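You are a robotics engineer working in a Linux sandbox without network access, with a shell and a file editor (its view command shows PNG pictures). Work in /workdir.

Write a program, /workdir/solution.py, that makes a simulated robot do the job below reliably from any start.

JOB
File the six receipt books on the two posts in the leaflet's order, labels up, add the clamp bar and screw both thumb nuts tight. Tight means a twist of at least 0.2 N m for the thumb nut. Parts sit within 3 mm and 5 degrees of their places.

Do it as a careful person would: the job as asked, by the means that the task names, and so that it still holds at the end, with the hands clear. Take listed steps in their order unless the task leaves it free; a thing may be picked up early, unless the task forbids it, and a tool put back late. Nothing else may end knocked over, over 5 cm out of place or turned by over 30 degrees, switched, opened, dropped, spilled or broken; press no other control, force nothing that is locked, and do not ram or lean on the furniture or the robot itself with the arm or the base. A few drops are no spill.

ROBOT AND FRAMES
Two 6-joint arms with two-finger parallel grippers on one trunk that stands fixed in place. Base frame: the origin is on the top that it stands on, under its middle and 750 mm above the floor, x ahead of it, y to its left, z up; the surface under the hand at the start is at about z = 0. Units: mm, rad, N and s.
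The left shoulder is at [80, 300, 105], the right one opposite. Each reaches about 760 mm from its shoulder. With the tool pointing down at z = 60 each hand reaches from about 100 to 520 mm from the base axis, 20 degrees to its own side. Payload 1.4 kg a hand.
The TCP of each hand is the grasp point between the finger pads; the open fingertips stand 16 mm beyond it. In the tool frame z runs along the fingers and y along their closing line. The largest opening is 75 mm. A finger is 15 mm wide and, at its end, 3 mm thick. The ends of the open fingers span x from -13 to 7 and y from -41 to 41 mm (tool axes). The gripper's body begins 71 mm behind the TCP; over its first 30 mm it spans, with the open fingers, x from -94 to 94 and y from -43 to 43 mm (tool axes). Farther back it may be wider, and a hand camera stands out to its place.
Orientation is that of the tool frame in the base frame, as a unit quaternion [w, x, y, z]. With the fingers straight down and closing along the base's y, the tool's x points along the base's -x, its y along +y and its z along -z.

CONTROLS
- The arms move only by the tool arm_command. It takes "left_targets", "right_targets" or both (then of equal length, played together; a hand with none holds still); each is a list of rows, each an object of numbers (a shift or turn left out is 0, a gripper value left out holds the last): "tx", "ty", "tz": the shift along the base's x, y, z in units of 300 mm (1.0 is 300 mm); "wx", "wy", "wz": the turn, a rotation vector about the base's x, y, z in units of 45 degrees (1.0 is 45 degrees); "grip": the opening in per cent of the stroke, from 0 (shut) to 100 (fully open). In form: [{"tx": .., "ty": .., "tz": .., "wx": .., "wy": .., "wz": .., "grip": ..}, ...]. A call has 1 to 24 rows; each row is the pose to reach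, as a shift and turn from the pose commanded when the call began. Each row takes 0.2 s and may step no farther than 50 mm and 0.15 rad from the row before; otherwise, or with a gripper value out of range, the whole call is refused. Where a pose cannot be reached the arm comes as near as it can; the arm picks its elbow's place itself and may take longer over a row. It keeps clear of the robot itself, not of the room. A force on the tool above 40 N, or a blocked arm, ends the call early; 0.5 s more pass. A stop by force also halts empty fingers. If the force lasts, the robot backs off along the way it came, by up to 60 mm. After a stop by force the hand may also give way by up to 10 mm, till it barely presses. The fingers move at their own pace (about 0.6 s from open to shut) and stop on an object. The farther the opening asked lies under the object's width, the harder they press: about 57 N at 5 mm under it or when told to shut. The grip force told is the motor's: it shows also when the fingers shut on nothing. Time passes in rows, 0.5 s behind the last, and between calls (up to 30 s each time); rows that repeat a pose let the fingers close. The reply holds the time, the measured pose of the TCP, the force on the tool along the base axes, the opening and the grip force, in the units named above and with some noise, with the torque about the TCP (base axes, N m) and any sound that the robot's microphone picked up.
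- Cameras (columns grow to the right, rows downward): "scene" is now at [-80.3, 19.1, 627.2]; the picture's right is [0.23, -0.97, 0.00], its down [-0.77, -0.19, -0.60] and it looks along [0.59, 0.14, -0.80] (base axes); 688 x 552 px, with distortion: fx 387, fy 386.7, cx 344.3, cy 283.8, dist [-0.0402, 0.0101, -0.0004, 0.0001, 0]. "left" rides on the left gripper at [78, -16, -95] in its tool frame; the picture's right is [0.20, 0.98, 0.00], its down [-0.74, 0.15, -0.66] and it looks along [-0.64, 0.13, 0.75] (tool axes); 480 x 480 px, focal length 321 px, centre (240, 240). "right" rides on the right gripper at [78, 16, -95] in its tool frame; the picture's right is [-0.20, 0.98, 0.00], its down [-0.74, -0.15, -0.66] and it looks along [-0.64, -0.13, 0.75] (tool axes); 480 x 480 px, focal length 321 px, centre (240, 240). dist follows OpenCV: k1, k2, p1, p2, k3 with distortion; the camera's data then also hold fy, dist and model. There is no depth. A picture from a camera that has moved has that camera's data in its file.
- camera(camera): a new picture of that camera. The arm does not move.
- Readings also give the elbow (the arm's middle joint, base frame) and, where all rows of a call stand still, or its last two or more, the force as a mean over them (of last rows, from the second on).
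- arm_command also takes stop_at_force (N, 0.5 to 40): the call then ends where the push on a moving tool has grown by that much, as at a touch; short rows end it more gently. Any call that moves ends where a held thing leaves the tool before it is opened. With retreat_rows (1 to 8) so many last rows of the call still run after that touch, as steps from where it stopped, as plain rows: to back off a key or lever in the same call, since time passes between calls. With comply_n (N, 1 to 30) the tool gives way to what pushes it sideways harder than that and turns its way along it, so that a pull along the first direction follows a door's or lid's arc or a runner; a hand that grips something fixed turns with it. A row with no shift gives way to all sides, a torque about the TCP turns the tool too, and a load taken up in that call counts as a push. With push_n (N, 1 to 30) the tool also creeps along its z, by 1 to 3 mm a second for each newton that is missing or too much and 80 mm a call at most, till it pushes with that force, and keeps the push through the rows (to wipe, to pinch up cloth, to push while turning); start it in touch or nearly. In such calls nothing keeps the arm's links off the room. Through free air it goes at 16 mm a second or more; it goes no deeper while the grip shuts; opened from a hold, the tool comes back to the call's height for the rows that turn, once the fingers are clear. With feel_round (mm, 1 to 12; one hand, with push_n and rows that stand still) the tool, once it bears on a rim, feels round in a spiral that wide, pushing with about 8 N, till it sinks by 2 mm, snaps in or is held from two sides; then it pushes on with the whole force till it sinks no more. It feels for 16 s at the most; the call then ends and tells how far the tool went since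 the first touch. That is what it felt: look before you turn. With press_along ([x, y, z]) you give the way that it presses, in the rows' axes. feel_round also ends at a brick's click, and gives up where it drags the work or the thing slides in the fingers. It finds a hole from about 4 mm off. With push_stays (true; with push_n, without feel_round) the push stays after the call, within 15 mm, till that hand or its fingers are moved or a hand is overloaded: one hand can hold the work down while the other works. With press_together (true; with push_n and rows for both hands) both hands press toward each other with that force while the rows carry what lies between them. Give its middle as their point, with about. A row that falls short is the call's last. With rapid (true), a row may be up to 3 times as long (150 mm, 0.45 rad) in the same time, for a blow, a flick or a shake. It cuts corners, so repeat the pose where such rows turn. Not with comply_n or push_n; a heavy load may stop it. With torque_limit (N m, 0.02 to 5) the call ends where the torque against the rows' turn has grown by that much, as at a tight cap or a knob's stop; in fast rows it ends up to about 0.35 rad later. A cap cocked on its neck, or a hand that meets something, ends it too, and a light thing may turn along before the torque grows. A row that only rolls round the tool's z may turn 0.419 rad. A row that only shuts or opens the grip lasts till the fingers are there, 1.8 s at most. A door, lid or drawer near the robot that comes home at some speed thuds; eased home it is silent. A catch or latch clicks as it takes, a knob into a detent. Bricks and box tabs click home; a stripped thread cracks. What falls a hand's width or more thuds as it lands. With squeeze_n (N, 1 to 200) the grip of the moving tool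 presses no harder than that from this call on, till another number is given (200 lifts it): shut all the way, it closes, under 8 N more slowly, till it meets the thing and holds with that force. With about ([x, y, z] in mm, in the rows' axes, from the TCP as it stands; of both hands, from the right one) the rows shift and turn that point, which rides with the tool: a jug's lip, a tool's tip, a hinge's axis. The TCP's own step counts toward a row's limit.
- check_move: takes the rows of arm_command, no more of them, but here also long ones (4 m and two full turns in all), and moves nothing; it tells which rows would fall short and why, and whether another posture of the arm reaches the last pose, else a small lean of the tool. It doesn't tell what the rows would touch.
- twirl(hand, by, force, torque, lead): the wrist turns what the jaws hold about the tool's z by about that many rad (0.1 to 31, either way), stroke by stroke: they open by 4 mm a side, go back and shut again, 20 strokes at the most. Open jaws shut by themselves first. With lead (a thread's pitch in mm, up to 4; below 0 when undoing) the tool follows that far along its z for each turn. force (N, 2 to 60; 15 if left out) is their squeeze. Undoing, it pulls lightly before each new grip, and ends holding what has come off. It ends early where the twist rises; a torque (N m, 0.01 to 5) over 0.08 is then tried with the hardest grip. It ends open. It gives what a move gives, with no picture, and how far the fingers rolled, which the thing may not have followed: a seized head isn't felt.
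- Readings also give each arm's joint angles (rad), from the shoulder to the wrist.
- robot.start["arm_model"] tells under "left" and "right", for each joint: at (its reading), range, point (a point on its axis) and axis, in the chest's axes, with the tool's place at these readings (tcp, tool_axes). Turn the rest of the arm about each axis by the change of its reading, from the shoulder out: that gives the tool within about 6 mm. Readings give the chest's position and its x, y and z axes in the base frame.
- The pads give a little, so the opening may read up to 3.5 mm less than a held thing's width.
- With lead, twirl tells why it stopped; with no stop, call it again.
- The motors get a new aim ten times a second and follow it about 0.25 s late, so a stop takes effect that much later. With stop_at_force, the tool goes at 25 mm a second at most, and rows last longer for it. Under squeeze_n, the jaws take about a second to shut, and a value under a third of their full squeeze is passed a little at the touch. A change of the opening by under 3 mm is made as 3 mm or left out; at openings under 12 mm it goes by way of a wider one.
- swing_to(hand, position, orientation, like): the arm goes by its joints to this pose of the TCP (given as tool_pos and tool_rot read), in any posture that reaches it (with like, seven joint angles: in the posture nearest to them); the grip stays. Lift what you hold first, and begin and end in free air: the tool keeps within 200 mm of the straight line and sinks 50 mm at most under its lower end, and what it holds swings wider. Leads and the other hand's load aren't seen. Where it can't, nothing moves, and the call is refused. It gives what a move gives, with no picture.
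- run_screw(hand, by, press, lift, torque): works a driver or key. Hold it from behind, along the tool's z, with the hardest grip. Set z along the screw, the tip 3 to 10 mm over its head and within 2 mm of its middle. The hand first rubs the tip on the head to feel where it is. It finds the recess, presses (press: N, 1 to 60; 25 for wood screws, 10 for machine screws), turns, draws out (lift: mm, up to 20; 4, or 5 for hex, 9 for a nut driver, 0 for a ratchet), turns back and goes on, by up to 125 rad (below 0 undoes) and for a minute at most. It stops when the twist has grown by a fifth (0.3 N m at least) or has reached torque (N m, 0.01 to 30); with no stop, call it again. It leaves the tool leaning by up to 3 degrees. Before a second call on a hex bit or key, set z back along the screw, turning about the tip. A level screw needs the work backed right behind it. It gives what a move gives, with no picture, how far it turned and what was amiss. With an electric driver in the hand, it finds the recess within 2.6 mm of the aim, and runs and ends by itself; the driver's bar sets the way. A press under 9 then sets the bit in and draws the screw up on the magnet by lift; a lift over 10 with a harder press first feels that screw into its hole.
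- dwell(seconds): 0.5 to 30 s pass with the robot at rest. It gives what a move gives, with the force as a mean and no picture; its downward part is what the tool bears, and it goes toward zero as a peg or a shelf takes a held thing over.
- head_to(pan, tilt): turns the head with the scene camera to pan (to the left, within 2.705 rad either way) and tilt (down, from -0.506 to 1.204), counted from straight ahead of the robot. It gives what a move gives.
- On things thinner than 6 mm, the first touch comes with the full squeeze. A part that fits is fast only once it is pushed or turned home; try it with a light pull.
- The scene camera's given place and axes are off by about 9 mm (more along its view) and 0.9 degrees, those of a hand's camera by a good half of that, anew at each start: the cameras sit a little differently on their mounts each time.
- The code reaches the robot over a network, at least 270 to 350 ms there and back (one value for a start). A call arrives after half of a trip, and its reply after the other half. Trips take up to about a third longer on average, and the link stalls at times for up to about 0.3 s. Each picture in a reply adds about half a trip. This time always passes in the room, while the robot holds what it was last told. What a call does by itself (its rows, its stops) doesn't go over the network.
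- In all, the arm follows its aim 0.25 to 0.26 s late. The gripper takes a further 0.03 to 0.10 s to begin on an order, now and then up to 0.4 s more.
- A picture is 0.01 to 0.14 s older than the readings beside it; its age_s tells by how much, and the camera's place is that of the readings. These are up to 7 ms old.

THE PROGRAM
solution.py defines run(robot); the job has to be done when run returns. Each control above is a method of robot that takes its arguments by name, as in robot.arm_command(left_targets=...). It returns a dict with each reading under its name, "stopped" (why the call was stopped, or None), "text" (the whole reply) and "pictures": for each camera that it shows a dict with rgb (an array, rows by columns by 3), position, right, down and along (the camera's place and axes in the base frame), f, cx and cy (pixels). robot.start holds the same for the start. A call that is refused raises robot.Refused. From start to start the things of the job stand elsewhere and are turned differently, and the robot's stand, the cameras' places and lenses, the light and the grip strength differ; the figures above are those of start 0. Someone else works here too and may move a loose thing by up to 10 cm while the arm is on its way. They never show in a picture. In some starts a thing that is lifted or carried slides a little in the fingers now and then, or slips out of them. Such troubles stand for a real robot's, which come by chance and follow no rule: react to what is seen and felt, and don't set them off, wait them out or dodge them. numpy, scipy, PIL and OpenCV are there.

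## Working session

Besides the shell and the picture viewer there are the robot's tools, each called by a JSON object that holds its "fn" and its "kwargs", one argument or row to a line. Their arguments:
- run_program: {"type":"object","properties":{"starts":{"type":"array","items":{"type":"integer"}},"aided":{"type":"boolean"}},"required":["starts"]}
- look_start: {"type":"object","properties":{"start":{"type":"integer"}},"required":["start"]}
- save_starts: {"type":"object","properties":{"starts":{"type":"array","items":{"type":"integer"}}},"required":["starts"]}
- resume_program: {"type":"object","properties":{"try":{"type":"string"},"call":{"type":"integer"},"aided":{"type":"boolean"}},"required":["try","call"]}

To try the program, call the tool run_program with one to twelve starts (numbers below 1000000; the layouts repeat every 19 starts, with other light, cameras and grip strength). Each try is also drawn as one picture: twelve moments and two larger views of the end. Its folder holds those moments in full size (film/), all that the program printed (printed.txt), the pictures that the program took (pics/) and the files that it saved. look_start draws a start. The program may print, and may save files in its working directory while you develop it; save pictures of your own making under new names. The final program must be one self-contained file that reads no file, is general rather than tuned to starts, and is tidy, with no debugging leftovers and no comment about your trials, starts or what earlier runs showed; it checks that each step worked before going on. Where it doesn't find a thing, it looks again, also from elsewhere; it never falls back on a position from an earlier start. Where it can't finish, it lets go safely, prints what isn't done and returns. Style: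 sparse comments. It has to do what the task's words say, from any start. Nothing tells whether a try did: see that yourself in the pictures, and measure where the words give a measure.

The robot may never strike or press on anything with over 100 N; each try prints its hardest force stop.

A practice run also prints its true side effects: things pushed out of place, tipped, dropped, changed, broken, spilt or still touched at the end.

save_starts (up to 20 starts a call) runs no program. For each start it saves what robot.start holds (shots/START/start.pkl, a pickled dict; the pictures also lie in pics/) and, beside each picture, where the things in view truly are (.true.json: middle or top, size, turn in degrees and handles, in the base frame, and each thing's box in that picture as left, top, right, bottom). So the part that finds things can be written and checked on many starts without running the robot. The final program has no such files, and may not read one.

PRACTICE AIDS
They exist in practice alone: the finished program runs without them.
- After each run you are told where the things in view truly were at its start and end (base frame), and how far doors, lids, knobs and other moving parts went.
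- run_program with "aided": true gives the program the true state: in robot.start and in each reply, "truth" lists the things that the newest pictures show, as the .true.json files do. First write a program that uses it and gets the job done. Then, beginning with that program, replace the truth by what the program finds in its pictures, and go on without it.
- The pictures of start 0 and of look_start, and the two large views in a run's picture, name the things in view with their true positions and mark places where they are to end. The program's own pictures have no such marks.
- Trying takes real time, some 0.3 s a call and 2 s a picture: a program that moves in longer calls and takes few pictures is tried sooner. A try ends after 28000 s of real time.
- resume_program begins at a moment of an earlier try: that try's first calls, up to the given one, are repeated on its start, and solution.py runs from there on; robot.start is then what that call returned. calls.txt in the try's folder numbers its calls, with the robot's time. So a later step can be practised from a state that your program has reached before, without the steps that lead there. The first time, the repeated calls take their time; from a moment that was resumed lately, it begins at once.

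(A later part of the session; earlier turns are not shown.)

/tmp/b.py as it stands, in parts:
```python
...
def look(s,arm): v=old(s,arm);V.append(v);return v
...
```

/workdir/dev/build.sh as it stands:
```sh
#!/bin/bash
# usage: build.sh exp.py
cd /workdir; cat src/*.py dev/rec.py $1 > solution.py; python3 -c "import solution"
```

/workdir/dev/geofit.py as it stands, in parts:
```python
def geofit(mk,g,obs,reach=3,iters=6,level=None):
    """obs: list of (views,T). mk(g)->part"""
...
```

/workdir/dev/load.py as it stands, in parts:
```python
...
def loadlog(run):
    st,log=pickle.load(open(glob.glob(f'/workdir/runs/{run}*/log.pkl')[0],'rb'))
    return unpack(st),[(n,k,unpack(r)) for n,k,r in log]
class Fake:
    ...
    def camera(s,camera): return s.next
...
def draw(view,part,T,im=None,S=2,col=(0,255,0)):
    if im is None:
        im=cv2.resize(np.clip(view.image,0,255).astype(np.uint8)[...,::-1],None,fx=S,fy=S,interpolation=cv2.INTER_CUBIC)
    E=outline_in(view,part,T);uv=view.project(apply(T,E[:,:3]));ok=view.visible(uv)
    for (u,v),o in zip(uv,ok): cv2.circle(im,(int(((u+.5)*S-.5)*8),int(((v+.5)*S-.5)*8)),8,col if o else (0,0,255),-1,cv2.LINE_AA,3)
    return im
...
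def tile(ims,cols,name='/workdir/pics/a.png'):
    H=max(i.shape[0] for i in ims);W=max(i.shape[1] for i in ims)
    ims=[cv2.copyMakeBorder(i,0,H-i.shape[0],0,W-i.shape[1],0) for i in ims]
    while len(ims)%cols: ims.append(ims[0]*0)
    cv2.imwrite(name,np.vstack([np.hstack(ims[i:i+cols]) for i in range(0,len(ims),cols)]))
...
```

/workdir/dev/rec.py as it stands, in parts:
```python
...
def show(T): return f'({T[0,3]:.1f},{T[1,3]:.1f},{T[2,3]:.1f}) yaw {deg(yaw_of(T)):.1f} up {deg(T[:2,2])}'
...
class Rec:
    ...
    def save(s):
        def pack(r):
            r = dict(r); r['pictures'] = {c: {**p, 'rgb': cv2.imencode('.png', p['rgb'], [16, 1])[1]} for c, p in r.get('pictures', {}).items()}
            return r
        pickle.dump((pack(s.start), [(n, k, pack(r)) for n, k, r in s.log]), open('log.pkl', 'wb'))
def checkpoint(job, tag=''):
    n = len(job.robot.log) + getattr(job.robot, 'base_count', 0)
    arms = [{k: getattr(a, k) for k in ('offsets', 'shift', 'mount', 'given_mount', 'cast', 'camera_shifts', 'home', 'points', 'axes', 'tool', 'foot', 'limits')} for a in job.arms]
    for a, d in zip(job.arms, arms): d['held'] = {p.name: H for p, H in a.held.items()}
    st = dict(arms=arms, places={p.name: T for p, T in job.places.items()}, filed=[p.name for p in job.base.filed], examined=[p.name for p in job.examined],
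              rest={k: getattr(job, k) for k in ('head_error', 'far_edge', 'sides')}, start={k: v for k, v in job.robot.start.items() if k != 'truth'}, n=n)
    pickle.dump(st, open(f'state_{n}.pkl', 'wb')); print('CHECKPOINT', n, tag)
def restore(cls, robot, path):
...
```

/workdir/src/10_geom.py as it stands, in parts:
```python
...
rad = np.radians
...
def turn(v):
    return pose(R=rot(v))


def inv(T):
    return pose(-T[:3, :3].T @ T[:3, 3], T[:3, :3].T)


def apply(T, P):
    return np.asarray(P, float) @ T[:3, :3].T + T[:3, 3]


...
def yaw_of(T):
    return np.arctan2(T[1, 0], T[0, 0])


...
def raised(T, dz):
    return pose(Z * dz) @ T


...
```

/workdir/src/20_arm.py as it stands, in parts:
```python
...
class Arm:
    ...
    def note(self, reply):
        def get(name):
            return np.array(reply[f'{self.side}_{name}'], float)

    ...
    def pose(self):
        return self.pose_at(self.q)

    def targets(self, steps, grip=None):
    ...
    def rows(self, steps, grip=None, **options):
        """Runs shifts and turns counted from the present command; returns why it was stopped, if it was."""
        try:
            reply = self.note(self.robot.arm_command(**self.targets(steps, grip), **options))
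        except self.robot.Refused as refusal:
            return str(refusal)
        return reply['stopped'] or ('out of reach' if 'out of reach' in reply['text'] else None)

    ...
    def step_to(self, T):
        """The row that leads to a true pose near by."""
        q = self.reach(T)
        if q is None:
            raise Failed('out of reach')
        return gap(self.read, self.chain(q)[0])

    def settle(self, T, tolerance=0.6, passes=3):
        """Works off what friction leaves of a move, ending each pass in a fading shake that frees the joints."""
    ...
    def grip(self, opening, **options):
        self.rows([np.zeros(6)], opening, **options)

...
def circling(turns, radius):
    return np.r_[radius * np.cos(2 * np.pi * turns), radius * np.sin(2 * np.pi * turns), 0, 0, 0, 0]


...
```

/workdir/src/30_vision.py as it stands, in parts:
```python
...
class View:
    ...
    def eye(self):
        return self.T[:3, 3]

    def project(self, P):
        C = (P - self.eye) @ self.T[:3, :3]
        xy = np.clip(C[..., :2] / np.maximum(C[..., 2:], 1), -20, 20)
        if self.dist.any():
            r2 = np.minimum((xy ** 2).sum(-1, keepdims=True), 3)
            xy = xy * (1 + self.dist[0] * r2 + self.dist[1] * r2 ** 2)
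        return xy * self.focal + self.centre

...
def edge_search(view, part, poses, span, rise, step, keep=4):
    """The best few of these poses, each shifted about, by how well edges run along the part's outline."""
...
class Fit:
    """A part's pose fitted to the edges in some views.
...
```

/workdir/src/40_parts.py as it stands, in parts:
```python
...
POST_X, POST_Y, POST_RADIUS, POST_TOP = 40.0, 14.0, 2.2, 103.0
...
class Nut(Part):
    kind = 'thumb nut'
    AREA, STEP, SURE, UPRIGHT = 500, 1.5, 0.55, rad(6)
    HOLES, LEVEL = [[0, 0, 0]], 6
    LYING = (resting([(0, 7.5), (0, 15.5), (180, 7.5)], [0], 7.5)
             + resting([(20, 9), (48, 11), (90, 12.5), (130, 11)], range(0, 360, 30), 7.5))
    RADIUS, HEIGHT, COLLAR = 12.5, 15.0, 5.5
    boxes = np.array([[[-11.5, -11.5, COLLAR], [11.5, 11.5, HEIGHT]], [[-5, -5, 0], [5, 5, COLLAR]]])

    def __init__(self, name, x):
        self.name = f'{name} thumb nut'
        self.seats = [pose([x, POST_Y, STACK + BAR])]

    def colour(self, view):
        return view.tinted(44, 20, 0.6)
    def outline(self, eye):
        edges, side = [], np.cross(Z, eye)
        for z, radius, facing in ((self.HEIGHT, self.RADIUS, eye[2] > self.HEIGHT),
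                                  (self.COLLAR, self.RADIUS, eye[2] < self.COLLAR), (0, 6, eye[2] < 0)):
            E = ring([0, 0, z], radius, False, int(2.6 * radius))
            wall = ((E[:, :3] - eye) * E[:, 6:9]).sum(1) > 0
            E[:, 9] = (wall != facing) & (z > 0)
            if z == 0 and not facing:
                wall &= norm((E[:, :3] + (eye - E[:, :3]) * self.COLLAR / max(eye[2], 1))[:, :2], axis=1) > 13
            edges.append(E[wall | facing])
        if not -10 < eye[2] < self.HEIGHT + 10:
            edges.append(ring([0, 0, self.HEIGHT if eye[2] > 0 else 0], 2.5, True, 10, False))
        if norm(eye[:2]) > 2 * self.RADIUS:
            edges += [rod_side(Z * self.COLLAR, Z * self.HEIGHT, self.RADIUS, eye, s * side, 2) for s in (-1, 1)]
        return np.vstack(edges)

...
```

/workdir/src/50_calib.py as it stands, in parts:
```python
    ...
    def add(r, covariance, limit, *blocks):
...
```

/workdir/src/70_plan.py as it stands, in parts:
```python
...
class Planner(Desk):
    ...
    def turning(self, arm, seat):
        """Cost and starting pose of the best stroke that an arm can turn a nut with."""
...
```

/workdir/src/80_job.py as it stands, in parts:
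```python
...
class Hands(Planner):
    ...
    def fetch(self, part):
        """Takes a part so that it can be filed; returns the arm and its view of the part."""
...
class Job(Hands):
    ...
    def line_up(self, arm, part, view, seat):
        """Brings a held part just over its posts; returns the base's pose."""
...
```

```bash
cd /workdir && python3 - <<'E'
s=open('src/40_parts.py').read()
s=s.replace("(0, 6, eye[2] < 0)):","(0, 6.3, eye[2] < 0)):").replace("eye[2] > 0 else 0], 2.5, True, 10, False))","eye[2] > 0 else 0], 2.6, True, 12, False))")
open('src/40_parts.py','w').write(s)
E
cat > /tmp/exp.py <<'E'
def truth(arm, *names):
    r = arm.robot.camera(camera=arm.side)
    for x in r.get('truth', []):
        if any(n in x['name'] for n in names) and x['centre'][2] > 50: print('      T', {k: v for k, v in x.items() if k not in ('box', 'size')})
def run(robot):
    robot = Rec(robot)
    try:
        job = restore(Job, robot, '/workdir/runs/017_start28/state_253.pkl')
        nut = job.nuts[0]
        Nut.POLISH = (30, 30, 3, .5, .5, 1)
        job.places.pop(job.nuts[1]); job.places[nut] = pose([462, -98, 8.5]); job.examined.add(nut)
        arm, view = job.fetch(nut); checkpoint(job, 'held')
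        base = job.places[job.base]
        start = job.turning(arm, base @ nut.seats[0])[1]
        seat = nut.seats[0] @ turn(Z * (yaw_of(start @ arm.held[nut]) - yaw_of(base)))
        base = job.line_up(arm, nut, view, seat); checkpoint(job, 'nut')
        pickle.dump((base, seat, arm.side), open('nut.pkl', 'wb'))
        truth(arm, 'nut', 'base', 'bar')
        H = arm.held[nut]
        def tool(z, a=0): return base @ raised(seat, z - seat[2, 3]) @ turn(-Z * a) @ inv(H)
        def say(tag):
            N = inv(base @ raised(seat, -seat[2, 3])) @ arm.pose @ H
            print(tag, show(N), arm.force, arm.reply[f'{arm.side}_ft_torque'], arm.opening, arm.reply['time']); truth(arm, 'nut')
        say('above')
        step = arm.step_to(tool(POST_TOP - 4))
        arm.rows([step * (k + 1) / 16 + circling(k / 5, min(1.5, k / 3, (15 - k) / 2)) for k in range(16)])
        say('in'); checkpoint(job, 'in')
        for i in range(4):
            print(arm.rows([arm.step_to(tool(POST_TOP - 4, rad(7.5 * (k + 1)))) for k in range(12)], torque_limit=0.15))
            say('turned')
            z = (inv(base) @ arm.pose @ H)[2, 3]
            arm.grip(33); say('open')
            print(arm.rows([arm.step_to(tool(z, rad(90 - 7.5 * (k + 1)))) for k in range(12)]))
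            arm.grip(0, squeeze_n=25); say('shut')
        checkpoint(job, 'started')
    except Exception:
        traceback.print_exc(file=__import__('sys').stdout)
    finally:
        robot.save()
E
dev/build.sh /tmp/exp.py
```

```text
(no output)
```

{"fn": "resume_program", "kwargs": {
  "try": "017_start28",
  "call": 253,
  "aided": true
}}

```text
start 28: the program ran to its end; ended at 825 s after 141 calls; force stops 0; side effects: rf nut1 is still touched; picture: runs/018_start28/film.png
truly, at the start (base frame, mm): post file base middle [318.0, 107.0, 51.0], turned -3.0 degrees; january receipt book middle [310.0, -156.0, 14.0], turned -79.0 degrees; february receipt book middle [355.0, 367.0, 14.0], turned 101.0 degrees; march receipt book middle [160.0, 254.0, 14.0], turned -88.0 degrees; april receipt book middle [226.0, -169.0, 14.0], turned -82.0 degrees; may receipt book middle [237.0, 317.0, 14.0], turned 95.0 degrees; june receipt book middle [392.0, -144.0, 14.0], turned -83.0 degrees; clamp bar middle [440.0, 350.0, 18.0], turned -90.0 degrees; thumb nut middle [445.0, -275.0, 8.0], turned 33.0 degrees; thumb nut middle [463.0, -97.0, 16.0], turned 84.0 degrees; left receipt board middle [310.0, 350.0, 4.0], turned -90.0 degrees; ballpoint pen middle [271.0, -320.0, 4.0], turned -172.0 degrees; right receipt board middle [327.0, -154.0, 4.0], turned -81.0 degrees; tape roll middle [655.0, 385.0, 24.0], turned 180.0 degrees; receipt file leaflet middle [633.0, 108.0, 133.0], turned -88.0 degrees; file cover middle [519.0, -591.0, 44.0], turned to -0.0 degrees (shut 0.0, open 178.0)
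truly, at the end (base frame, mm): post file base middle [318.0, 107.0, 51.0], turned -3.0 degrees; january receipt book middle [317.0, 105.0, 22.0], turned -3.0 degrees; february receipt book middle [318.0, 104.0, 34.0], turned -3.0 degrees; march receipt book middle [318.0, 104.0, 46.0], turned -3.0 degrees; april receipt book middle [318.0, 105.0, 58.0], turned -3.0 degrees; may receipt book middle [318.0, 104.0, 70.0], turned -3.0 degrees; june receipt book middle [318.0, 104.0, 82.0], turned -3.0 degrees; clamp bar middle [319.0, 121.0, 98.0], turned 177.0 degrees; thumb nut middle [445.0, -275.0, 8.0], turned 33.0 degrees; thumb nut middle [278.0, 123.0, 104.0], turned -70.0 degrees; left receipt board middle [310.0, 350.0, 4.0], turned -90.0 degrees; ballpoint pen middle [271.0, -320.0, 4.0], turned -172.0 degrees; right receipt board middle [327.0, -154.0, 4.0], turned -81.0 degrees; file cover middle [426.0, -666.0, 119.0], turned to -0.0 degrees (shut 0.0, open 178.0); receipt file leaflet middle [633.0, 108.0, 133.0], turned -88.0 degrees; lever arch file middle [425.0, -665.0, 83.0], turned -144.0 degrees
truly, parts that move: file cover turns from 0 (shut) to 178 (open) degrees: -0 at the start, -0 to -0 on the way, -0 at the end; file cover turns from 0 (shut) to 178 (open) degrees: -0 at the start, -0 to -0 on the way, -0 at the end; file cover turns from 0 (shut) to 178 (open) degrees: -0 at the start, -0 to -0 on the way, -0 at the end
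 'thumb nut', 'centre': [277.0, 121.0, 110.0], 'yaw': 156.0, 'tilt': 1, 'foot_top_z': [102.0, 118.0]}
open (0.7,0.8,99.7) yaw -89.4 up [0.12 0.39] [ 3.2 -2.7  2.7] [0.03, 0.01, 0.12] 32.6 782.1
      T {'name': 'thumb nut', 'centre': [275.0, 121.0, 106.0], 'yaw': 152.0, 'tilt': 34, 'foot_top_z': [90.0, 122.0]}
None
shut (0.2,-0.2,99.1) yaw -0.6 up [-0.54 -0.05] [ 4.7 -3.5  3. ] [0.12, 0.05, 0.08] 22.7 787.3
      T {'name': 'thumb nut', 'centre': [276.0, 120.0, 106.0], 'yaw': 151.0, 'tilt': 31, 'foot_top_z': [91.0, 121.0]}
None
turned (1.1,0.7,99.3) yaw -89.3 up [-0.61 -0.1 ] [-1.   0.9  0.2] [-0.02, -0.04, 0.06] 22.7 792.7
      T {'name': 'thumb nut', 'centre': [276.0, 125.0, 106.0], 'yaw': 62.0, 'tilt': 31, 'foot_top_z': [91.0, 121.0]}
open (0.9,0.7,99.4) yaw -89.3 up [-0.49 -0.  ] [-0.4  0.9  0.3] [0.01, 0.06, 0.03] 32.7 794.3
      T {'name': 'thumb nut', 'centre': [276.0, 125.0, 106.0], 'yaw': 62.0, 'tilt': 31, 'foot_top_z': [91.0, 121.0]}
None
shut (-0.5,-1.7,98.8) yaw -0.5 up [-0.    0.55] [ 2.8 -3.1  2.2] [0.1, 0.05, 0.05] 23.0 800.0
      T {'name': 'thumb nut', 'centre': [276.0, 121.0, 106.0], 'yaw': 103.0, 'tilt': 28, 'foot_top_z': [91.0, 121.0]}
None
turned (-0.9,1.2,98.9) yaw -89.6 up [-0.15 -0.14] [ 3.6 -1.7  1.1] [-0.04, -0.02, 0.07] 22.9 805.0
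      T {'name': 'thumb nut', 'centre': [276.0, 125.0, 106.0], 'yaw': 15.0, 'tilt': 27, 'foot_top_z': [92.0, 120.0]}
open (-0.4,1.3,98.9) yaw -89.6 up [-0.39 -0.23] [ 0.3 -0.6  1.2] [0.0, -0.03, 0.01] 32.9 806.9
      T {'name': 'thumb nut', 'centre': [276.0, 125.0, 106.0], 'yaw': 15.0, 'tilt': 26, 'foot_top_z': [92.0, 120.0]}
None
shut (1.1,1.1,98.3) yaw -0.7 up [-0.36  0.25] [-0.6  1.8  0.6] [-0.02, 0.08, -0.06] 22.8 812.2
      T {'name': 'thumb nut', 'centre': [278.0, 123.0, 104.0], 'yaw': 19.0, 'tilt': 0, 'foot_top_z': [96.0, 111.0]}
None
turned (1.9,-0.4,98.7) yaw -89.1 up [-0.85 -0.42] [-4.3  3.1 -0.3] [0.01, -0.22, 0.09] 22.7 816.9
      T {'name': 'thumb nut', 'centre': [278.0, 123.0, 104.0], 'yaw': -69.0, 'tilt': 0, 'foot_top_z': [96.0, 111.0]}
open (1.6,-0.4,98.7) yaw -89.0 up [-0.74 -0.43] [-0.6  1.2 -0.3] [-0.02, -0.01, 0.05] 32.7 818.9
      T {'name': 'thumb nut', 'centre': [278.0, 123.0, 104.0], 'yaw': -69.0, 'tilt': 0, 'foot_top_z': [96.0, 111.0]}
None
shut (0.1,-0.9,98.8) yaw -1.0 up [-0.61  0.93] [-0.7  0.5 -0.4] [0.0, -0.01, -0.01] 22.8 824.2
      T {'name': 'thumb nut', 'centre': [278.0, 123.0, 104.0], 'yaw': -70.0, 'tilt': 0, 'foot_top_z': [96.0, 111.0]}
CHECKPOINT 394 started
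```

```bash
cd /workdir && cat runs/018*/printed.txt | cut -c1-220 | head -60
```

```text
first thumb nut (462.0,-98.0,8.5) yaw 0.0 up [0. 0.] right 8.3 [ 0.   0.  22.5] [ 0.  0. -1.] spot [140.    0.   22.5] 1.5
   refit first thumb nut 0.89 66 [-0.3  1.4  2.8  0.1  0.  -0. ]
   refit first thumb nut 0.9 66 [-0.4  0.7 -0.5  0.2  0.   0. ]
   at grasp [-0.8 -0.4 -1.1 -0.1  0.1 -0.1]
   opening 22.6 39.4
   hold 0.9 37 [ 0.5  0.6  1.1 -0.4  1.2 -0. ] 22.6 39.0
   laid [-1.4  0.1  2.7  0.3  0.   0.3] [-0.7 -2.1  4.4]
      guess [0.53 0.  ] (288.9,61.4,1.2) yaw -172.5 up [-3.69 23.91] [-0.  -0.1  0.7  3.1  0.4  0. ]
      guess [0.44 0.  ] (289.4,67.5,-1.0) yaw -148.6 up [-9.16 14.36] [ 0.2 -1.7  0.6 -2.1 -1.  -0.1]
      guess [0.52 0.  ] (288.8,61.0,1.8) yaw 174.8 up [-3.21 22.69] [-0.7  0.1  0.6  3.   3.8 -1.5]
      guess [0.48 0.35] (338.4,45.2,10.3) yaw 177.5 up [ 1.52 38.85] [  0.2  -0.9  -1.4 -18.6   1.1  -0.2]
      guess [0.67 0.34] (581.9,127.4,15.1) yaw -115.8 up [-37.36  17.86] [ 0.7  0.5  0.2  0.2 -1.1 -0.7]
      guess [0.52 0.33] (573.6,155.1,5.8) yaw 63.8 up [ 37.3  -18.36] [ 0.6  0.   0.4 -0.1 -1.4 -0.6]
      guess [0.24 0.48] (366.0,122.9,8.5) yaw 1.8 up [  3.19 -47.03] [-2.6 -0.3  0.  -2.  -3.  -4.2]
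      guess [0.25 0.49] (322.4,123.6,8.8) yaw -0.4 up [  0.71 -43.5 ] [ 0.6  2.2  1.7  1.5 -2.1 -2.6]
      guess [0.1 0.5] (288.1,128.8,10.4) yaw -5.1 up [ -5.37 -45.65] [ 0.7 -1.3 -0.5 -0.6  2.1  2.7]
      guess [0.09 0.5 ] (293.6,103.1,14.4) yaw 176.4 up [ 3.22 46.41] [3.6 0.9 1.4 0.3 0.4 0.6]
      guess [0.9 1. ] (142.5,-2.2,4.2) yaw 61.3 up [1.25 0.98] [-2.4  2.2 -1.3  9.8  8.  -0.8]
      guess [0.35 0.36] (315.6,48.2,6.6) yaw 177.3 up [ 2.23 45.71] [-0.2 -1.6  0.5 -0.9 -0.2  0.3]
      guess [0.33 0.52] (308.1,66.7,15.9) yaw -1.1 up [ -0.84 -46.58] [-0.2 -0.9 -0.5 -0.1  0.5 -0.7]
      guess [0.46 0.42] (149.5,-7.0,25.6) yaw -121.5 up [-30.03  22.06] [-0.4  0.6 -4.7 -0.8  6.6  2.2]
      guess [0.89 0.94] (142.8,-2.5,4.4) yaw -163.3 up [0.49 1.52] [-0.9 -1.4  0.7 -3.9 -1.9  0.1]
      guess [0.54 0.62] (147.2,2.7,11.6) yaw -25.5 up [-16.72 -37.25] [-2.1  0.7 -4.  -2.6 -0.7 -2.4]
      guess [0.67 0.94] (141.7,0.3,11.7) yaw 36.4 up [ 18.25 -23.71] [-3.6  2.3 -2.1  4.6 -1.6 -3. ]
      guess [0.34 0.33] (317.1,66.4,16.4) yaw -2.5 up [ -2.23 -45.69] [-0.  -1.  -0.5 -1.2 -0.3  0.5]
first thumb nut (141.3,-1.2,3.5) yaw 60.9 up [ 5.21 -3.95] left 4.8 [-0.    0.   21.25] [-0. -0. -1.] spot [200.    40.    21.25] 1.4
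   refit first thumb nut 0.72 66 [-2.   3.3  6.6 -0.2 -0.2  0. ]
   refit first thumb nut 0.74 66 [-0.4  0.2 -0.2 -0.2 -0.2  0. ]
   at grasp [ 0.3  0.1  0.7 -0.2 -0.1 -0.3]
   opening 22.7 40.1
   hold 0.9 36 [-3.4 -0.4  2.1  0.8 -5.3 -0.1] 22.7 39.7
   laid [-0.5 -0.2  5.2 -0.3  0.1  0. ] [ 0.6 -1.4  7.7]
      guess [0.87 0.72] (197.9,37.3,3.5) yaw -89.5 up [-5.11  0.5 ] [-1.6 -0.6  1.2 -1.5  2.8 -0.4]
      guess [0.49 0.  ] (298.4,97.7,16.0) yaw 13.0 up [ 12.9  -55.78] [-0.4 -1.3 -1.4  0.8  0.   8.4]
      guess [0.68 0.49] (195.4,37.5,21.8) yaw -7.5 up [14.14 -2.1 ] [ 0.3  0.2  4.4  2.  14.5 -0. ]
      guess [0.53 0.26] (197.8,42.0,12.6) yaw 37.8 up [ 21.53 -28.28] [ -3.5   1.4   3.3 -21.1  -0.2 -17.9]
      guess [0.83 0.69] (197.8,35.9,3.1) yaw 178.5 up [-3.99  5.89] [ -1.9  -6.   -3.6 -12.7   2.3  -0.4]
      guess [0.84 0.73] (196.1,36.8,5.5) yaw 6.5 up [-1.05  2.76] [-0.1  0.3 -0.5  2.   0.   0.7]
      guess [0.28 0.52] (199.8,37.7,12.8) yaw -49.0 up [-24.99 -24.01] [-0.6 -1.6  2.4  3.1 -2.2  0.5]
first thumb nut (196.0,37.0,5.2) yaw 6.8 up [-1.05  1.73] left 1.8 [ 0.   0.  22.5] [ 0.  0. -1.] spot False 0.1
   refit first thumb nut 0.83 67 [1.2 1.4 0.8 0.1 0.  0. ]
   refit first thumb nut 0.9 66 [ 0.3 -0.3 -1.1  0.3  0.   0. ]
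   at grasp [-0.8  1.2  0.5 -0.1  0.1 -0. ]
   opening 22.6 39.2
   hold 0.71 38 [ 1.7 -0.2 -1.   0.3 -0.7 -0. ] 22.6 39.3
CHECKPOINT 355 held
   shift [19.98 -0.87  0.  ]
   hold 0.97 38 [ 0.3 -0.2 -0.4  0.2 -0.   0. ] 22.6 39.3
   base 0.97 82 [-0.1 -0.   1.2 -0.2  0.4 -0.3] [0.08 0.07 0.25]
CHECKPOINT 362 nut
      T {'name': 'post file base', 'centre': [318.0, 107.0, 51.0], 'yaw': -3.0, 'tilt': 0, 'foot_top_z': [0.0, 103.0]}
      T {'name': 'clamp bar', 'centre': [318.0, 120.0, 98.0], 'yaw': 178.0, 'tilt': 0, 'foot_top_z': [88.0, 108.0]}
      T {'name': 'thumb nut', 'centre': [281.0, 124.0, 113.0], 'yaw': -116.0, 'tilt': 2, 'foot_top_z': [105.0, 121.0]}
above (-0.7,-0.1,107.9) yaw -0.0 up [0.28 0.19] [ 0.1 -0.6 -0.5] [-0.01, -0.03, 0.01] 22.6 770.5
      T {'name': 'thumb nut', 'centre': [281.0, 124.0, 113.0], 'yaw': -116.0, 'tilt': 2, 'foot_top_z': [105.0, 121.0]}
in (-0.3,-0.7,104.6) yaw -0.0 up [ 0.65 -0.25] [ 0.9 -0.4  3.4] [0.1, -0.07, 0.03] 22.6 775.6
      T {'name': 'thumb nut', 'centre': [280.0, 124.0, 110.0], 'yaw': -116.0, 'tilt': 1, 'foot_top_z': [102.0, 118.0]}
CHECKPOINT 366 in
None
turned (3.2,1.3,104.8) yaw -89.1 up [0.2  0.04] [ 0.4 -0.9  6.3] [-0.01, -0.02, 0.04] 22.6 780.3
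```

```bash
cd /workdir && cat > dev/views.py <<'E'
exec(open('/workdir/dev/load.py').read()); exec(open('/workdir/dev/geofit.py').read())
exec(open('/workdir/dev/rec.py').read())
class R0:
    def __init__(s,st): s.start=st; s.start0=st
    def dwell(s,seconds): return s.start0
    def camera(s,camera): return s.next
def views(run,state,first=0):
    st,log=loadlog(run); rb=R0(st)
    job=restore(Job,rb,glob.glob(f'/workdir/runs/{run}*/{state}')[0] if not state.startswith('/') else state)
    V=[]
    for a in job.arms: a.held={}
    for i,(n,k,r) in enumerate(log):
        if n=='camera' and k['camera']!='scene':
            rb.next=r; a=job.arms[k['camera']=='right']; v=job.look(a); v.tool=a.pose; v.i=i; v.truth=r.get('truth',[]); v.side=a.side; v.opening=a.opening
            if i>=first: V.append(v)
        elif 'left_tool_pos' in r:
            for a in job.arms: a.note(r)
    return job,V
def crop(v,P,r=60,S=4,gain=1.2):
    u,w=np.clip(v.project(np.array(P,float)),0,479).astype(int)
    im=np.clip(v.image*gain,0,255).astype(np.uint8)[...,::-1]
    return cv2.resize(cv2.copyMakeBorder(im,r,r,r,r,0)[w:w+2*r,u:u+2*r],None,fx=S,fy=S,interpolation=cv2.INTER_CUBIC)
E
cat > /tmp/t.py <<'E'
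exec(open('/workdir/dev/views.py').read())
job,V=views('018','state_394.pkl',100)
print([v.i for v in V])
ims=[crop(V[k],[279,123,100],120,2) for k in (1,2,4,5,-4,-3,-2,-1,-5)]
tile(ims,3)
E
python3 /tmp/t.py
```

```text
[101, 105, 109, 110, 112, 114, 116, 119, 121, 123, 126, 128, 130, 133, 135, 137, 140]
```

View /workdir/pics/a.png

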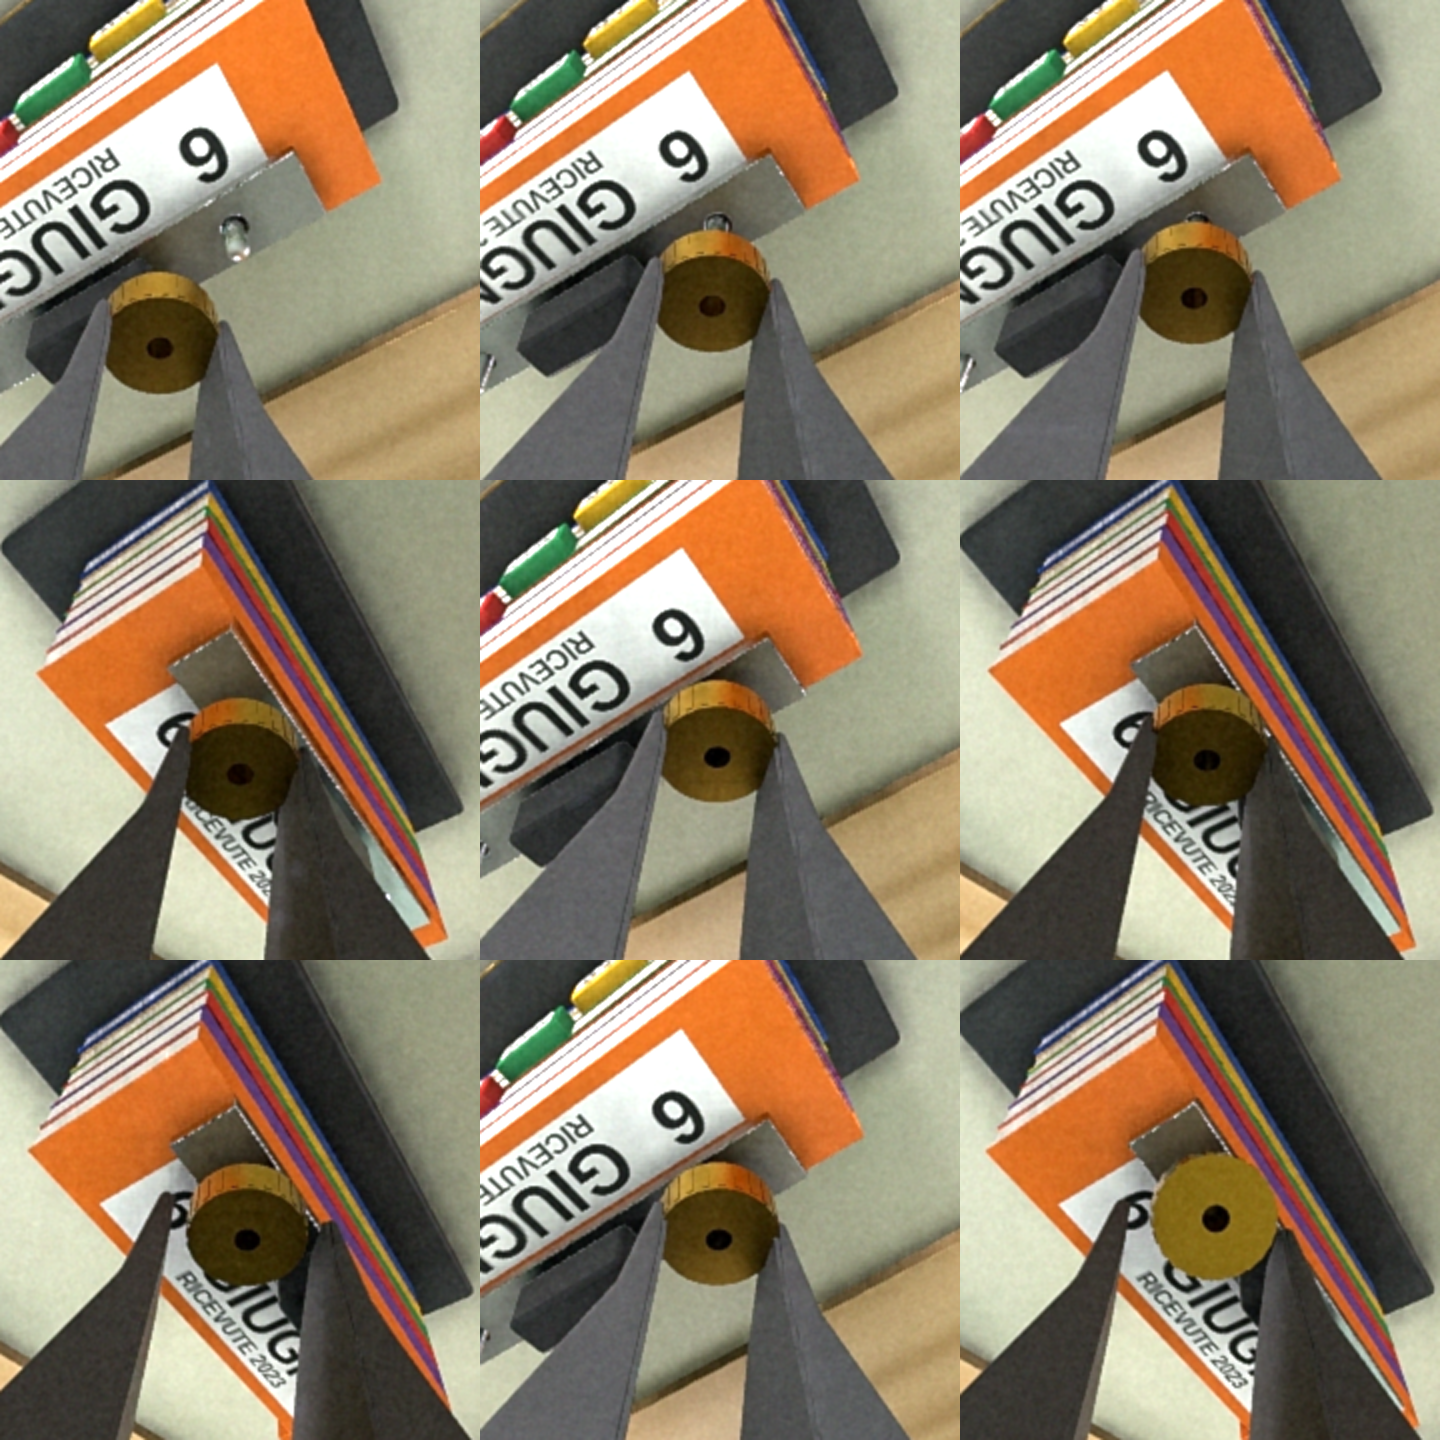

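```bash
cd /workdir && cat > /tmp/t.py <<'E'
exec(open('/workdir/dev/views.py').read())
job,V=views('018','state_394.pkl',100)
nut=job.nuts[0]; base=job.base
ims=[]
for v in V:
  if v.i in (105,110,112,133,135,137,140):
    B=job.places[base]
    N=v.tool@pose([0,0,22.5],np.diag([-1.,1,-1]))
    N=Fit([v],nut,N,sigma=(8,8,8,3,3,3)).T; v.solids={nut:N}
    fb=max((Fit([v],base,s,(4,3,2,2),prior=B,sigma=(15,15,5,1,1,3)) for s in edge_search(v,base,[B],7,6,1.)),key=lambda f:f.score)
    tr=[t['centre'] for t in v.truth if 'nut' in t['name'] and t['centre'][2]>50]
    print(v.i,'base',round(fb.score,2),fb.count,show(fb.T),'eye',apply(inv(fb.T@pose([-40,14,100])),v.eye),tr)
    v.solids={}
    for R in (12.3,12.5,12.7,12.9):
        Nut.RADIUS=R
        f=Fit([v],nut,N,(3,2,2),sigma=(8,8,8,1,1,3))
        print('     ',R,round(f.score,2),show(inv(fb.T@pose([-40,14,0]))@f.T), apply(inv(v.tool),f.T[:3,3]))
    Nut.RADIUS=12.5
    v.solids={nut:N}; im=draw(v,base,fb.T,S=2); v.solids={}; ims.append(draw(v,nut,N,im,S=2)[100:700,200:800])
tile(ims,3)
E
python3 /tmp/t.py
```

```text
105 base 0.97 82 (319.5,106.5,1.2) yaw -2.8 up [0.38 0.18] eye [-23.33 -70.54 132.05] [[300.0, 122.0, 116.0]]
      12.3 1.0 (19.1,-2.7,112.2) yaw 45.5 up [-0.22 -0.37] [ 3.07 -0.49 19.64]
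      12.5 0.98 (19.7,-1.7,110.6) yaw 45.5 up [-0.13 -0.4 ] [ 1.91 -0.25 21.2 ]
      12.7 1.0 (20.1,-1.1,109.5) yaw 45.5 up [-0.04  0.03] [ 1.16 -0.1  22.3 ]
      12.9 1.0 (20.7,-0.2,108.2) yaw 45.5 up [0.09 0.18] [ 0.23  0.1  23.6 ]
110 base 1.0 79 (319.0,106.4,1.0) yaw -2.6 up [0.4  0.07] eye [-42.64 -68.12 129.53] [[281.0, 124.0, 113.0]]
      12.3 1.0 (0.5,-1.2,109.6) yaw 44.9 up [-0.23 -0.05] [ 3.19 -0.5  19.5 ]
      12.5 1.0 (1.1,-0.3,108.1) yaw 44.9 up [-0.17 -0.02] [ 2.1  -0.27 20.98]
      12.7 1.0 (1.6,0.4,107.0) yaw 44.9 up [-0.07  0.35] [ 1.32 -0.12 22.11]
      12.9 1.0 (2.1,1.2,105.6) yaw 44.9 up [0.05 0.53] [ 0.36  0.06 23.43]
112 base 0.99 81 (319.5,106.7,0.5) yaw -2.5 up [0.36 0.16] eye [-44.02 -67.15 127.19] [[280.0, 124.0, 110.0]]
      12.3 1.0 (-0.3,-1.3,106.9) yaw 44.6 up [-0.39  0.43] [ 3.21 -0.53 19.5 ]
      12.5 1.0 (0.3,-0.4,105.4) yaw 44.6 up [-0.32  0.44] [ 2.12 -0.3  20.98]
      12.7 1.0 (0.8,0.3,104.2) yaw 44.6 up [-0.23  0.82] [ 1.3  -0.14 22.15]
      12.9 1.0 (1.3,1.1,102.9) yaw 44.6 up [-0.09  0.96] [ 0.34  0.05 23.47]
133 base 1.0 82 (319.5,106.6,1.1) yaw -2.6 up [0.59 0.26] eye [-44.92 -69.33 119.63] [[278.0, 123.0, 104.0]]
      12.3 1.0 (-2.3,-2.6,99.5) yaw 44.2 up [-0.04  0.96] [ 3.95 -0.67 19.93]
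      12.5 1.0 (-1.6,-1.6,98.0) yaw 44.2 up [-0.02  1.12] [ 2.82 -0.46 21.47]
      12.7 1.0 (-1.1,-0.9,96.7) yaw 44.2 up [0.04 1.24] [ 1.94 -0.27 22.72]
      12.9 1.0 (-0.6,-0.0,95.4) yaw 44.2 up [0.17 1.36] [ 0.97 -0.06 24.07]
135 base 0.76 82 (320.1,106.0,0.6) yaw -2.8 up [ 0.22 -0.  ] eye [-68.19  43.55 122.25] [[278.0, 123.0, 104.0]]
      12.3 0.92 (-3.5,3.0,101.6) yaw -44.1 up [ 1.1 -1.1] [ 4.77 -0.39 19.11]
      12.5 0.92 (-2.8,2.6,100.4) yaw -44.1 up [ 1.31 -1.12] [ 3.97 -0.21 20.22]
      12.7 0.9 (-2.0,2.2,99.2) yaw -44.1 up [ 1.37 -1.29] [ 3.07  0.03 21.43]
      12.9 0.9 (-1.2,1.7,97.8) yaw -44.1 up [ 1.56 -1.47] [ 2.12  0.26 22.82]
137 base 0.74 82 (320.1,106.2,0.6) yaw -2.7 up [0.29 0.05] eye [-68.37  43.28 122.21] [[278.0, 123.0, 104.0]]
      12.3 0.78 (-3.4,3.0,101.4) yaw -44.0 up [ 0.79 -1.43] [ 4.74 -0.21 19.28]
      12.5 0.83 (-2.5,2.5,99.8) yaw -44.1 up [ 0.94 -1.67] [ 3.7   0.08 20.79]
      12.7 0.81 (-1.7,1.9,98.4) yaw -44.0 up [ 1.18 -1.66] [ 2.71  0.28 22.2 ]
      12.9 0.83 (-0.9,1.4,97.0) yaw -44.0 up [ 1.3  -1.72] [ 1.71  0.5  23.59]
140 base 1.0 80 (319.8,107.3,1.2) yaw -2.5 up [0.41 0.12] eye [-43.35 -68.53 119.62] [[278.0, 123.0, 104.0]]
      12.3 0.96 (-1.8,-2.3,99.6) yaw 43.8 up [0.04 1.3 ] [ 5.7  -0.92 20.32]
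      12.5 0.97 (-1.3,-1.5,98.2) yaw 43.8 up [-0.07  1.49] [ 4.71 -0.73 21.71]
      12.7 1.0 (-0.7,-0.5,96.6) yaw 43.7 up [0.23 1.47] [ 3.58 -0.42 23.32]
      12.9 1.0 (-0.2,0.4,95.1) yaw 43.7 up [0.31 1.57] [ 2.57 -0.2  24.76]
```

```bash
cd /workdir && sed -i 's/RADIUS, HEIGHT, COLLAR = 12.5, 15.0, 5.5/RADIUS, HEIGHT, COLLAR = 12.85, 15.0, 5.5/' src/40_parts.py && cat > /tmp/exp.py <<'E'
def truth(arm, *names):
    r = arm.robot.camera(camera=arm.side)
    for x in r.get('truth', []):
        if any(n in x['name'] for n in names) and x['centre'][2] > 50: print('      T', x['name'], x['centre'], x['yaw'], x['tilt'], x['foot_top_z'])
def run(robot):
    robot = Rec(robot)
    try:
        job = restore(Job, robot, '/workdir/runs/018_start28/state_394.pkl')
        nut = job.nuts[0]
        base, seat, side = pickle.load(open('/workdir/runs/018_start28/nut.pkl', 'rb'))
        arm = job.arms[side == 'right']
        arm.grip(33)
        H = arm.held[nut]; H[:3, 3] = [0, 0, 22.5]
        def tool(z, a=0): return base @ raised(seat, z - seat[2, 3]) @ turn(-Z * a) @ inv(H)
        def say(tag):
            N = inv(base @ raised(seat, -seat[2, 3])) @ arm.pose @ H
            print(tag, show(N), arm.force, arm.reply[f'{arm.side}_ft_torque'], arm.opening, arm.squeeze, arm.reply['time'])
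        z = 96.2
        arm.settle(tool(z)); arm.grip(0, squeeze_n=12)
        for i in range(40):
            stopped = arm.rows([arm.step_to(tool(z - 0.02 * k, rad(7.5 * (k + 1)))) for k in range(12)], torque_limit=0.12)
            say(f'{i} turned {stopped}')
            if i % 4 == 3 or stopped: truth(arm, 'nut')
            if stopped: print(arm.reply['text'][:600]); break
            z = max(92, z - 0.2)
            rows = [np.zeros(6)] + [arm.step_to(tool(z, rad(90 - 22.5 * (k + 1)))) for k in range(4)]
            t = arm.targets(rows + rows[-1:] * 2, 33); t[f'{arm.side}_targets'][-1]['grip'] = 0
            arm.note(robot.arm_command(**t, rapid=True))
            if i < 3: say('shut')
        checkpoint(job, 'down')
    except Exception:
        traceback.print_exc(file=__import__('sys').stdout)
    finally:
        robot.save()
E
dev/build.sh /tmp/exp.py
```

```text
(no output)
```

{"fn": "resume_program", "kwargs": {
  "try": "018_start28",
  "call": 394,
  "aided": true
}}

```text
start 28: the program ran to its end; ended at 1092 s after 70 calls; force stops 0; side effects: rf nut1 is still touched; picture: runs/019_start28/film.png
truly, at the start (base frame, mm): post file base middle [318.0, 107.0, 51.0], turned -3.0 degrees; january receipt book middle [310.0, -156.0, 14.0], turned -79.0 degrees; february receipt book middle [355.0, 367.0, 14.0], turned 101.0 degrees; march receipt book middle [160.0, 254.0, 14.0], turned -88.0 degrees; april receipt book middle [226.0, -169.0, 14.0], turned -82.0 degrees; may receipt book middle [237.0, 317.0, 14.0], turned 95.0 degrees; june receipt book middle [392.0, -144.0, 14.0], turned -83.0 degrees; clamp bar middle [440.0, 350.0, 18.0], turned -90.0 degrees; thumb nut middle [445.0, -275.0, 8.0], turned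 33.0 degrees; thumb nut middle [463.0, -97.0, 16.0], turned 84.0 degrees; left receipt board middle [310.0, 350.0, 4.0], turned -90.0 degrees; ballpoint pen middle [271.0, -320.0, 4.0], turned -172.0 degrees; right receipt board middle [327.0, -154.0, 4.0], turned -81.0 degrees; tape roll middle [655.0, 385.0, 24.0], turned 180.0 degrees; receipt file leaflet middle [633.0, 108.0, 133.0], turned -88.0 degrees; file cover middle [519.0, -591.0, 44.0], turned to -0.0 degrees (shut 0.0, open 178.0)
truly, at the end (base frame, mm): post file base middle [318.0, 107.0, 51.0], turned -3.0 degrees; january receipt book middle [317.0, 105.0, 22.0], turned -3.0 degrees; february receipt book middle [318.0, 104.0, 34.0], turned -3.0 degrees; march receipt book middle [318.0, 104.0, 46.0], turned -3.0 degrees; april receipt book middle [318.0, 104.0, 58.0], turned -3.0 degrees; may receipt book middle [318.0, 104.0, 70.0], turned -3.0 degrees; june receipt book middle [318.0, 104.0, 82.0], turned -3.0 degrees; clamp bar middle [319.0, 121.0, 98.0], turned 177.0 degrees; thumb nut middle [445.0, -275.0, 8.0], turned 33.0 degrees; thumb nut middle [279.0, 123.0, 99.0], turned 33.0 degrees; left receipt board middle [310.0, 350.0, 4.0], turned -90.0 degrees; ballpoint pen middle [271.0, -320.0, 4.0], turned -172.0 degrees; right receipt board middle [327.0, -154.0, 4.0], turned -81.0 degrees; file cover middle [426.0, -666.0, 119.0], turned to -0.0 degrees (shut 0.0, open 178.0); receipt file leaflet middle [633.0, 108.0, 133.0], turned -88.0 degrees; lever arch file middle [425.0, -665.0, 83.0], turned -144.0 degrees
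truly, parts that move: file cover turns from 0 (shut) to 178 (open) degrees: -0 at the start, -0 to -0 on the way, -0 at the end; file cover turns from 0 (shut) to 178 (open) degrees: -0 at the start, -0 to -0 on the way, -0 at the end; file cover turns from 0 (shut) to 178 (open) degrees: -0 at the start, -0 to -0 on the way, -0 at the end
.13] 23.2 12.6 967.5
      T thumb nut [279.0, 123.0, 101.0] -68.0 0 [94.0, 109.0]
16 turned None (-0.0,0.4,93.4) yaw -89.0 up [-1.33 -0.72] [ 1.  -0.9  1.1] [-0.08, 0.0, 0.11] 24.2 12.1 975.8
17 turned None (1.7,-0.6,92.6) yaw -88.6 up [-1.47 -1.05] [ 5.8 -3.4  4.3] [-0.02, 0.06, 0.1] 23.3 12.2 984.3
18 turned None (-0.5,0.9,92.2) yaw -87.8 up [-0.69 -1.47] [-1.   1.4  2. ] [0.03, -0.04, 0.07] 24.7 12.8 997.1
19 turned None (-0.9,0.6,92.8) yaw -88.7 up [-0.45 -1.14] [-2.6  1.8  0.7] [-0.06, -0.02, -0.01] 23.3 7.5 1006.0
      T thumb nut [279.0, 123.0, 101.0] 22.0 0 [93.0, 108.0]
20 turned None (1.1,-0.5,91.3) yaw -88.8 up [-0.68 -1.23] [-3.7  2.9  0.2] [-0.14, -0.01, 0.11] 23.3 9.7 1014.9
21 turned None (0.0,0.4,92.2) yaw -88.5 up [-0.93 -1.56] [-5.6  4.2 -0.7] [-0.07, 0.0, 0.1] 23.3 11.7 1022.9
22 turned None (0.2,0.1,91.6) yaw -87.8 up [-0.07 -0.73] [ 2.4 -1.   2.3] [-0.12, -0.02, 0.09] 24.4 11.9 1035.0
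23 turned None (1.4,-1.0,91.7) yaw -88.6 up [-0.78 -1.  ] [-0.1 -0.8  0.9] [-0.02, -0.01, 0.05] 24.7 12.9 1043.9
      T thumb nut [279.0, 123.0, 100.0] 41.0 0 [92.0, 107.0]
24 turned None (-0.2,-0.7,91.6) yaw -88.4 up [-0.67 -1.23] [ 0.4 -2.   2. ] [0.05, -0.01, 0.08] 23.3 7.9 1052.6
25 turned None (0.1,0.4,92.9) yaw -88.8 up [-0.78 -1.  ] [-3.1  4.1  0.2] [-0.1, -0.01, 0.07] 23.3 9.2 1060.7
26 turned None (-0.5,-0.3,91.6) yaw -87.6 up [-0.1  -1.29] [-0.4 -0.8  0.4] [0.01, -0.16, 0.11] 24.6 13.3 1072.9
27 turned None (-1.8,0.8,91.9) yaw -88.8 up [-0.2  -0.82] [ 2.3 -0.7  2.9] [-0.1, 0.2, 0.09] 23.0 11.5 1081.2
      T thumb nut [279.0, 123.0, 99.0] 112.0 0 [92.0, 107.0]
28 turned stopped in row 12 (left hand): the torque grew by the amount asked; the commanded pose is now the measured one (2.7,-0.7,91.2) yaw -78.2 up [-0.35 -0.93] [-0.1  0.2  0.5] [0.08, 0.03, -0.03] 23.4 10.5 1091.3
      T thumb nut [279.0, 123.0, 99.0] 33.0 0 [92.0, 107.0]
time: 1091.3
left_tool_pos: [279.0, 128.5, 114.8]
left_tool_rot: [-0.025, 0.305, 0.952, 0.009]
left_wrist_force: [-0.1, 0.2, 0.5]
left_ft_torque: [0.08, 0.03, -0.03]
left_opening: 23.4
left_grasp_force: 10.5
left_joint angles: [0.658, 0.241, 0.0, 1.607, 1.347, 1.571, 0.037]
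left_elbow: [126.1, 249.1, 361.1]
right_tool_pos: [139.6, -505.2, 151.6]
right_tool_rot: [0.009, 0.573, 0.82, 0.0]
right_wrist_force: [0.1, 0.5, 0.4]
right_ft_torque: [0.01, 0.04, -0.03]
right_opening: 75.0
right_grasp_force: 0.0
right_joint angles: [-1.211, -0.042, 0.0, 1.759, 1.408, 1.56, 0.009]
right_elbow: [62.9, -308.1
CHECKPOINT 464 down
```

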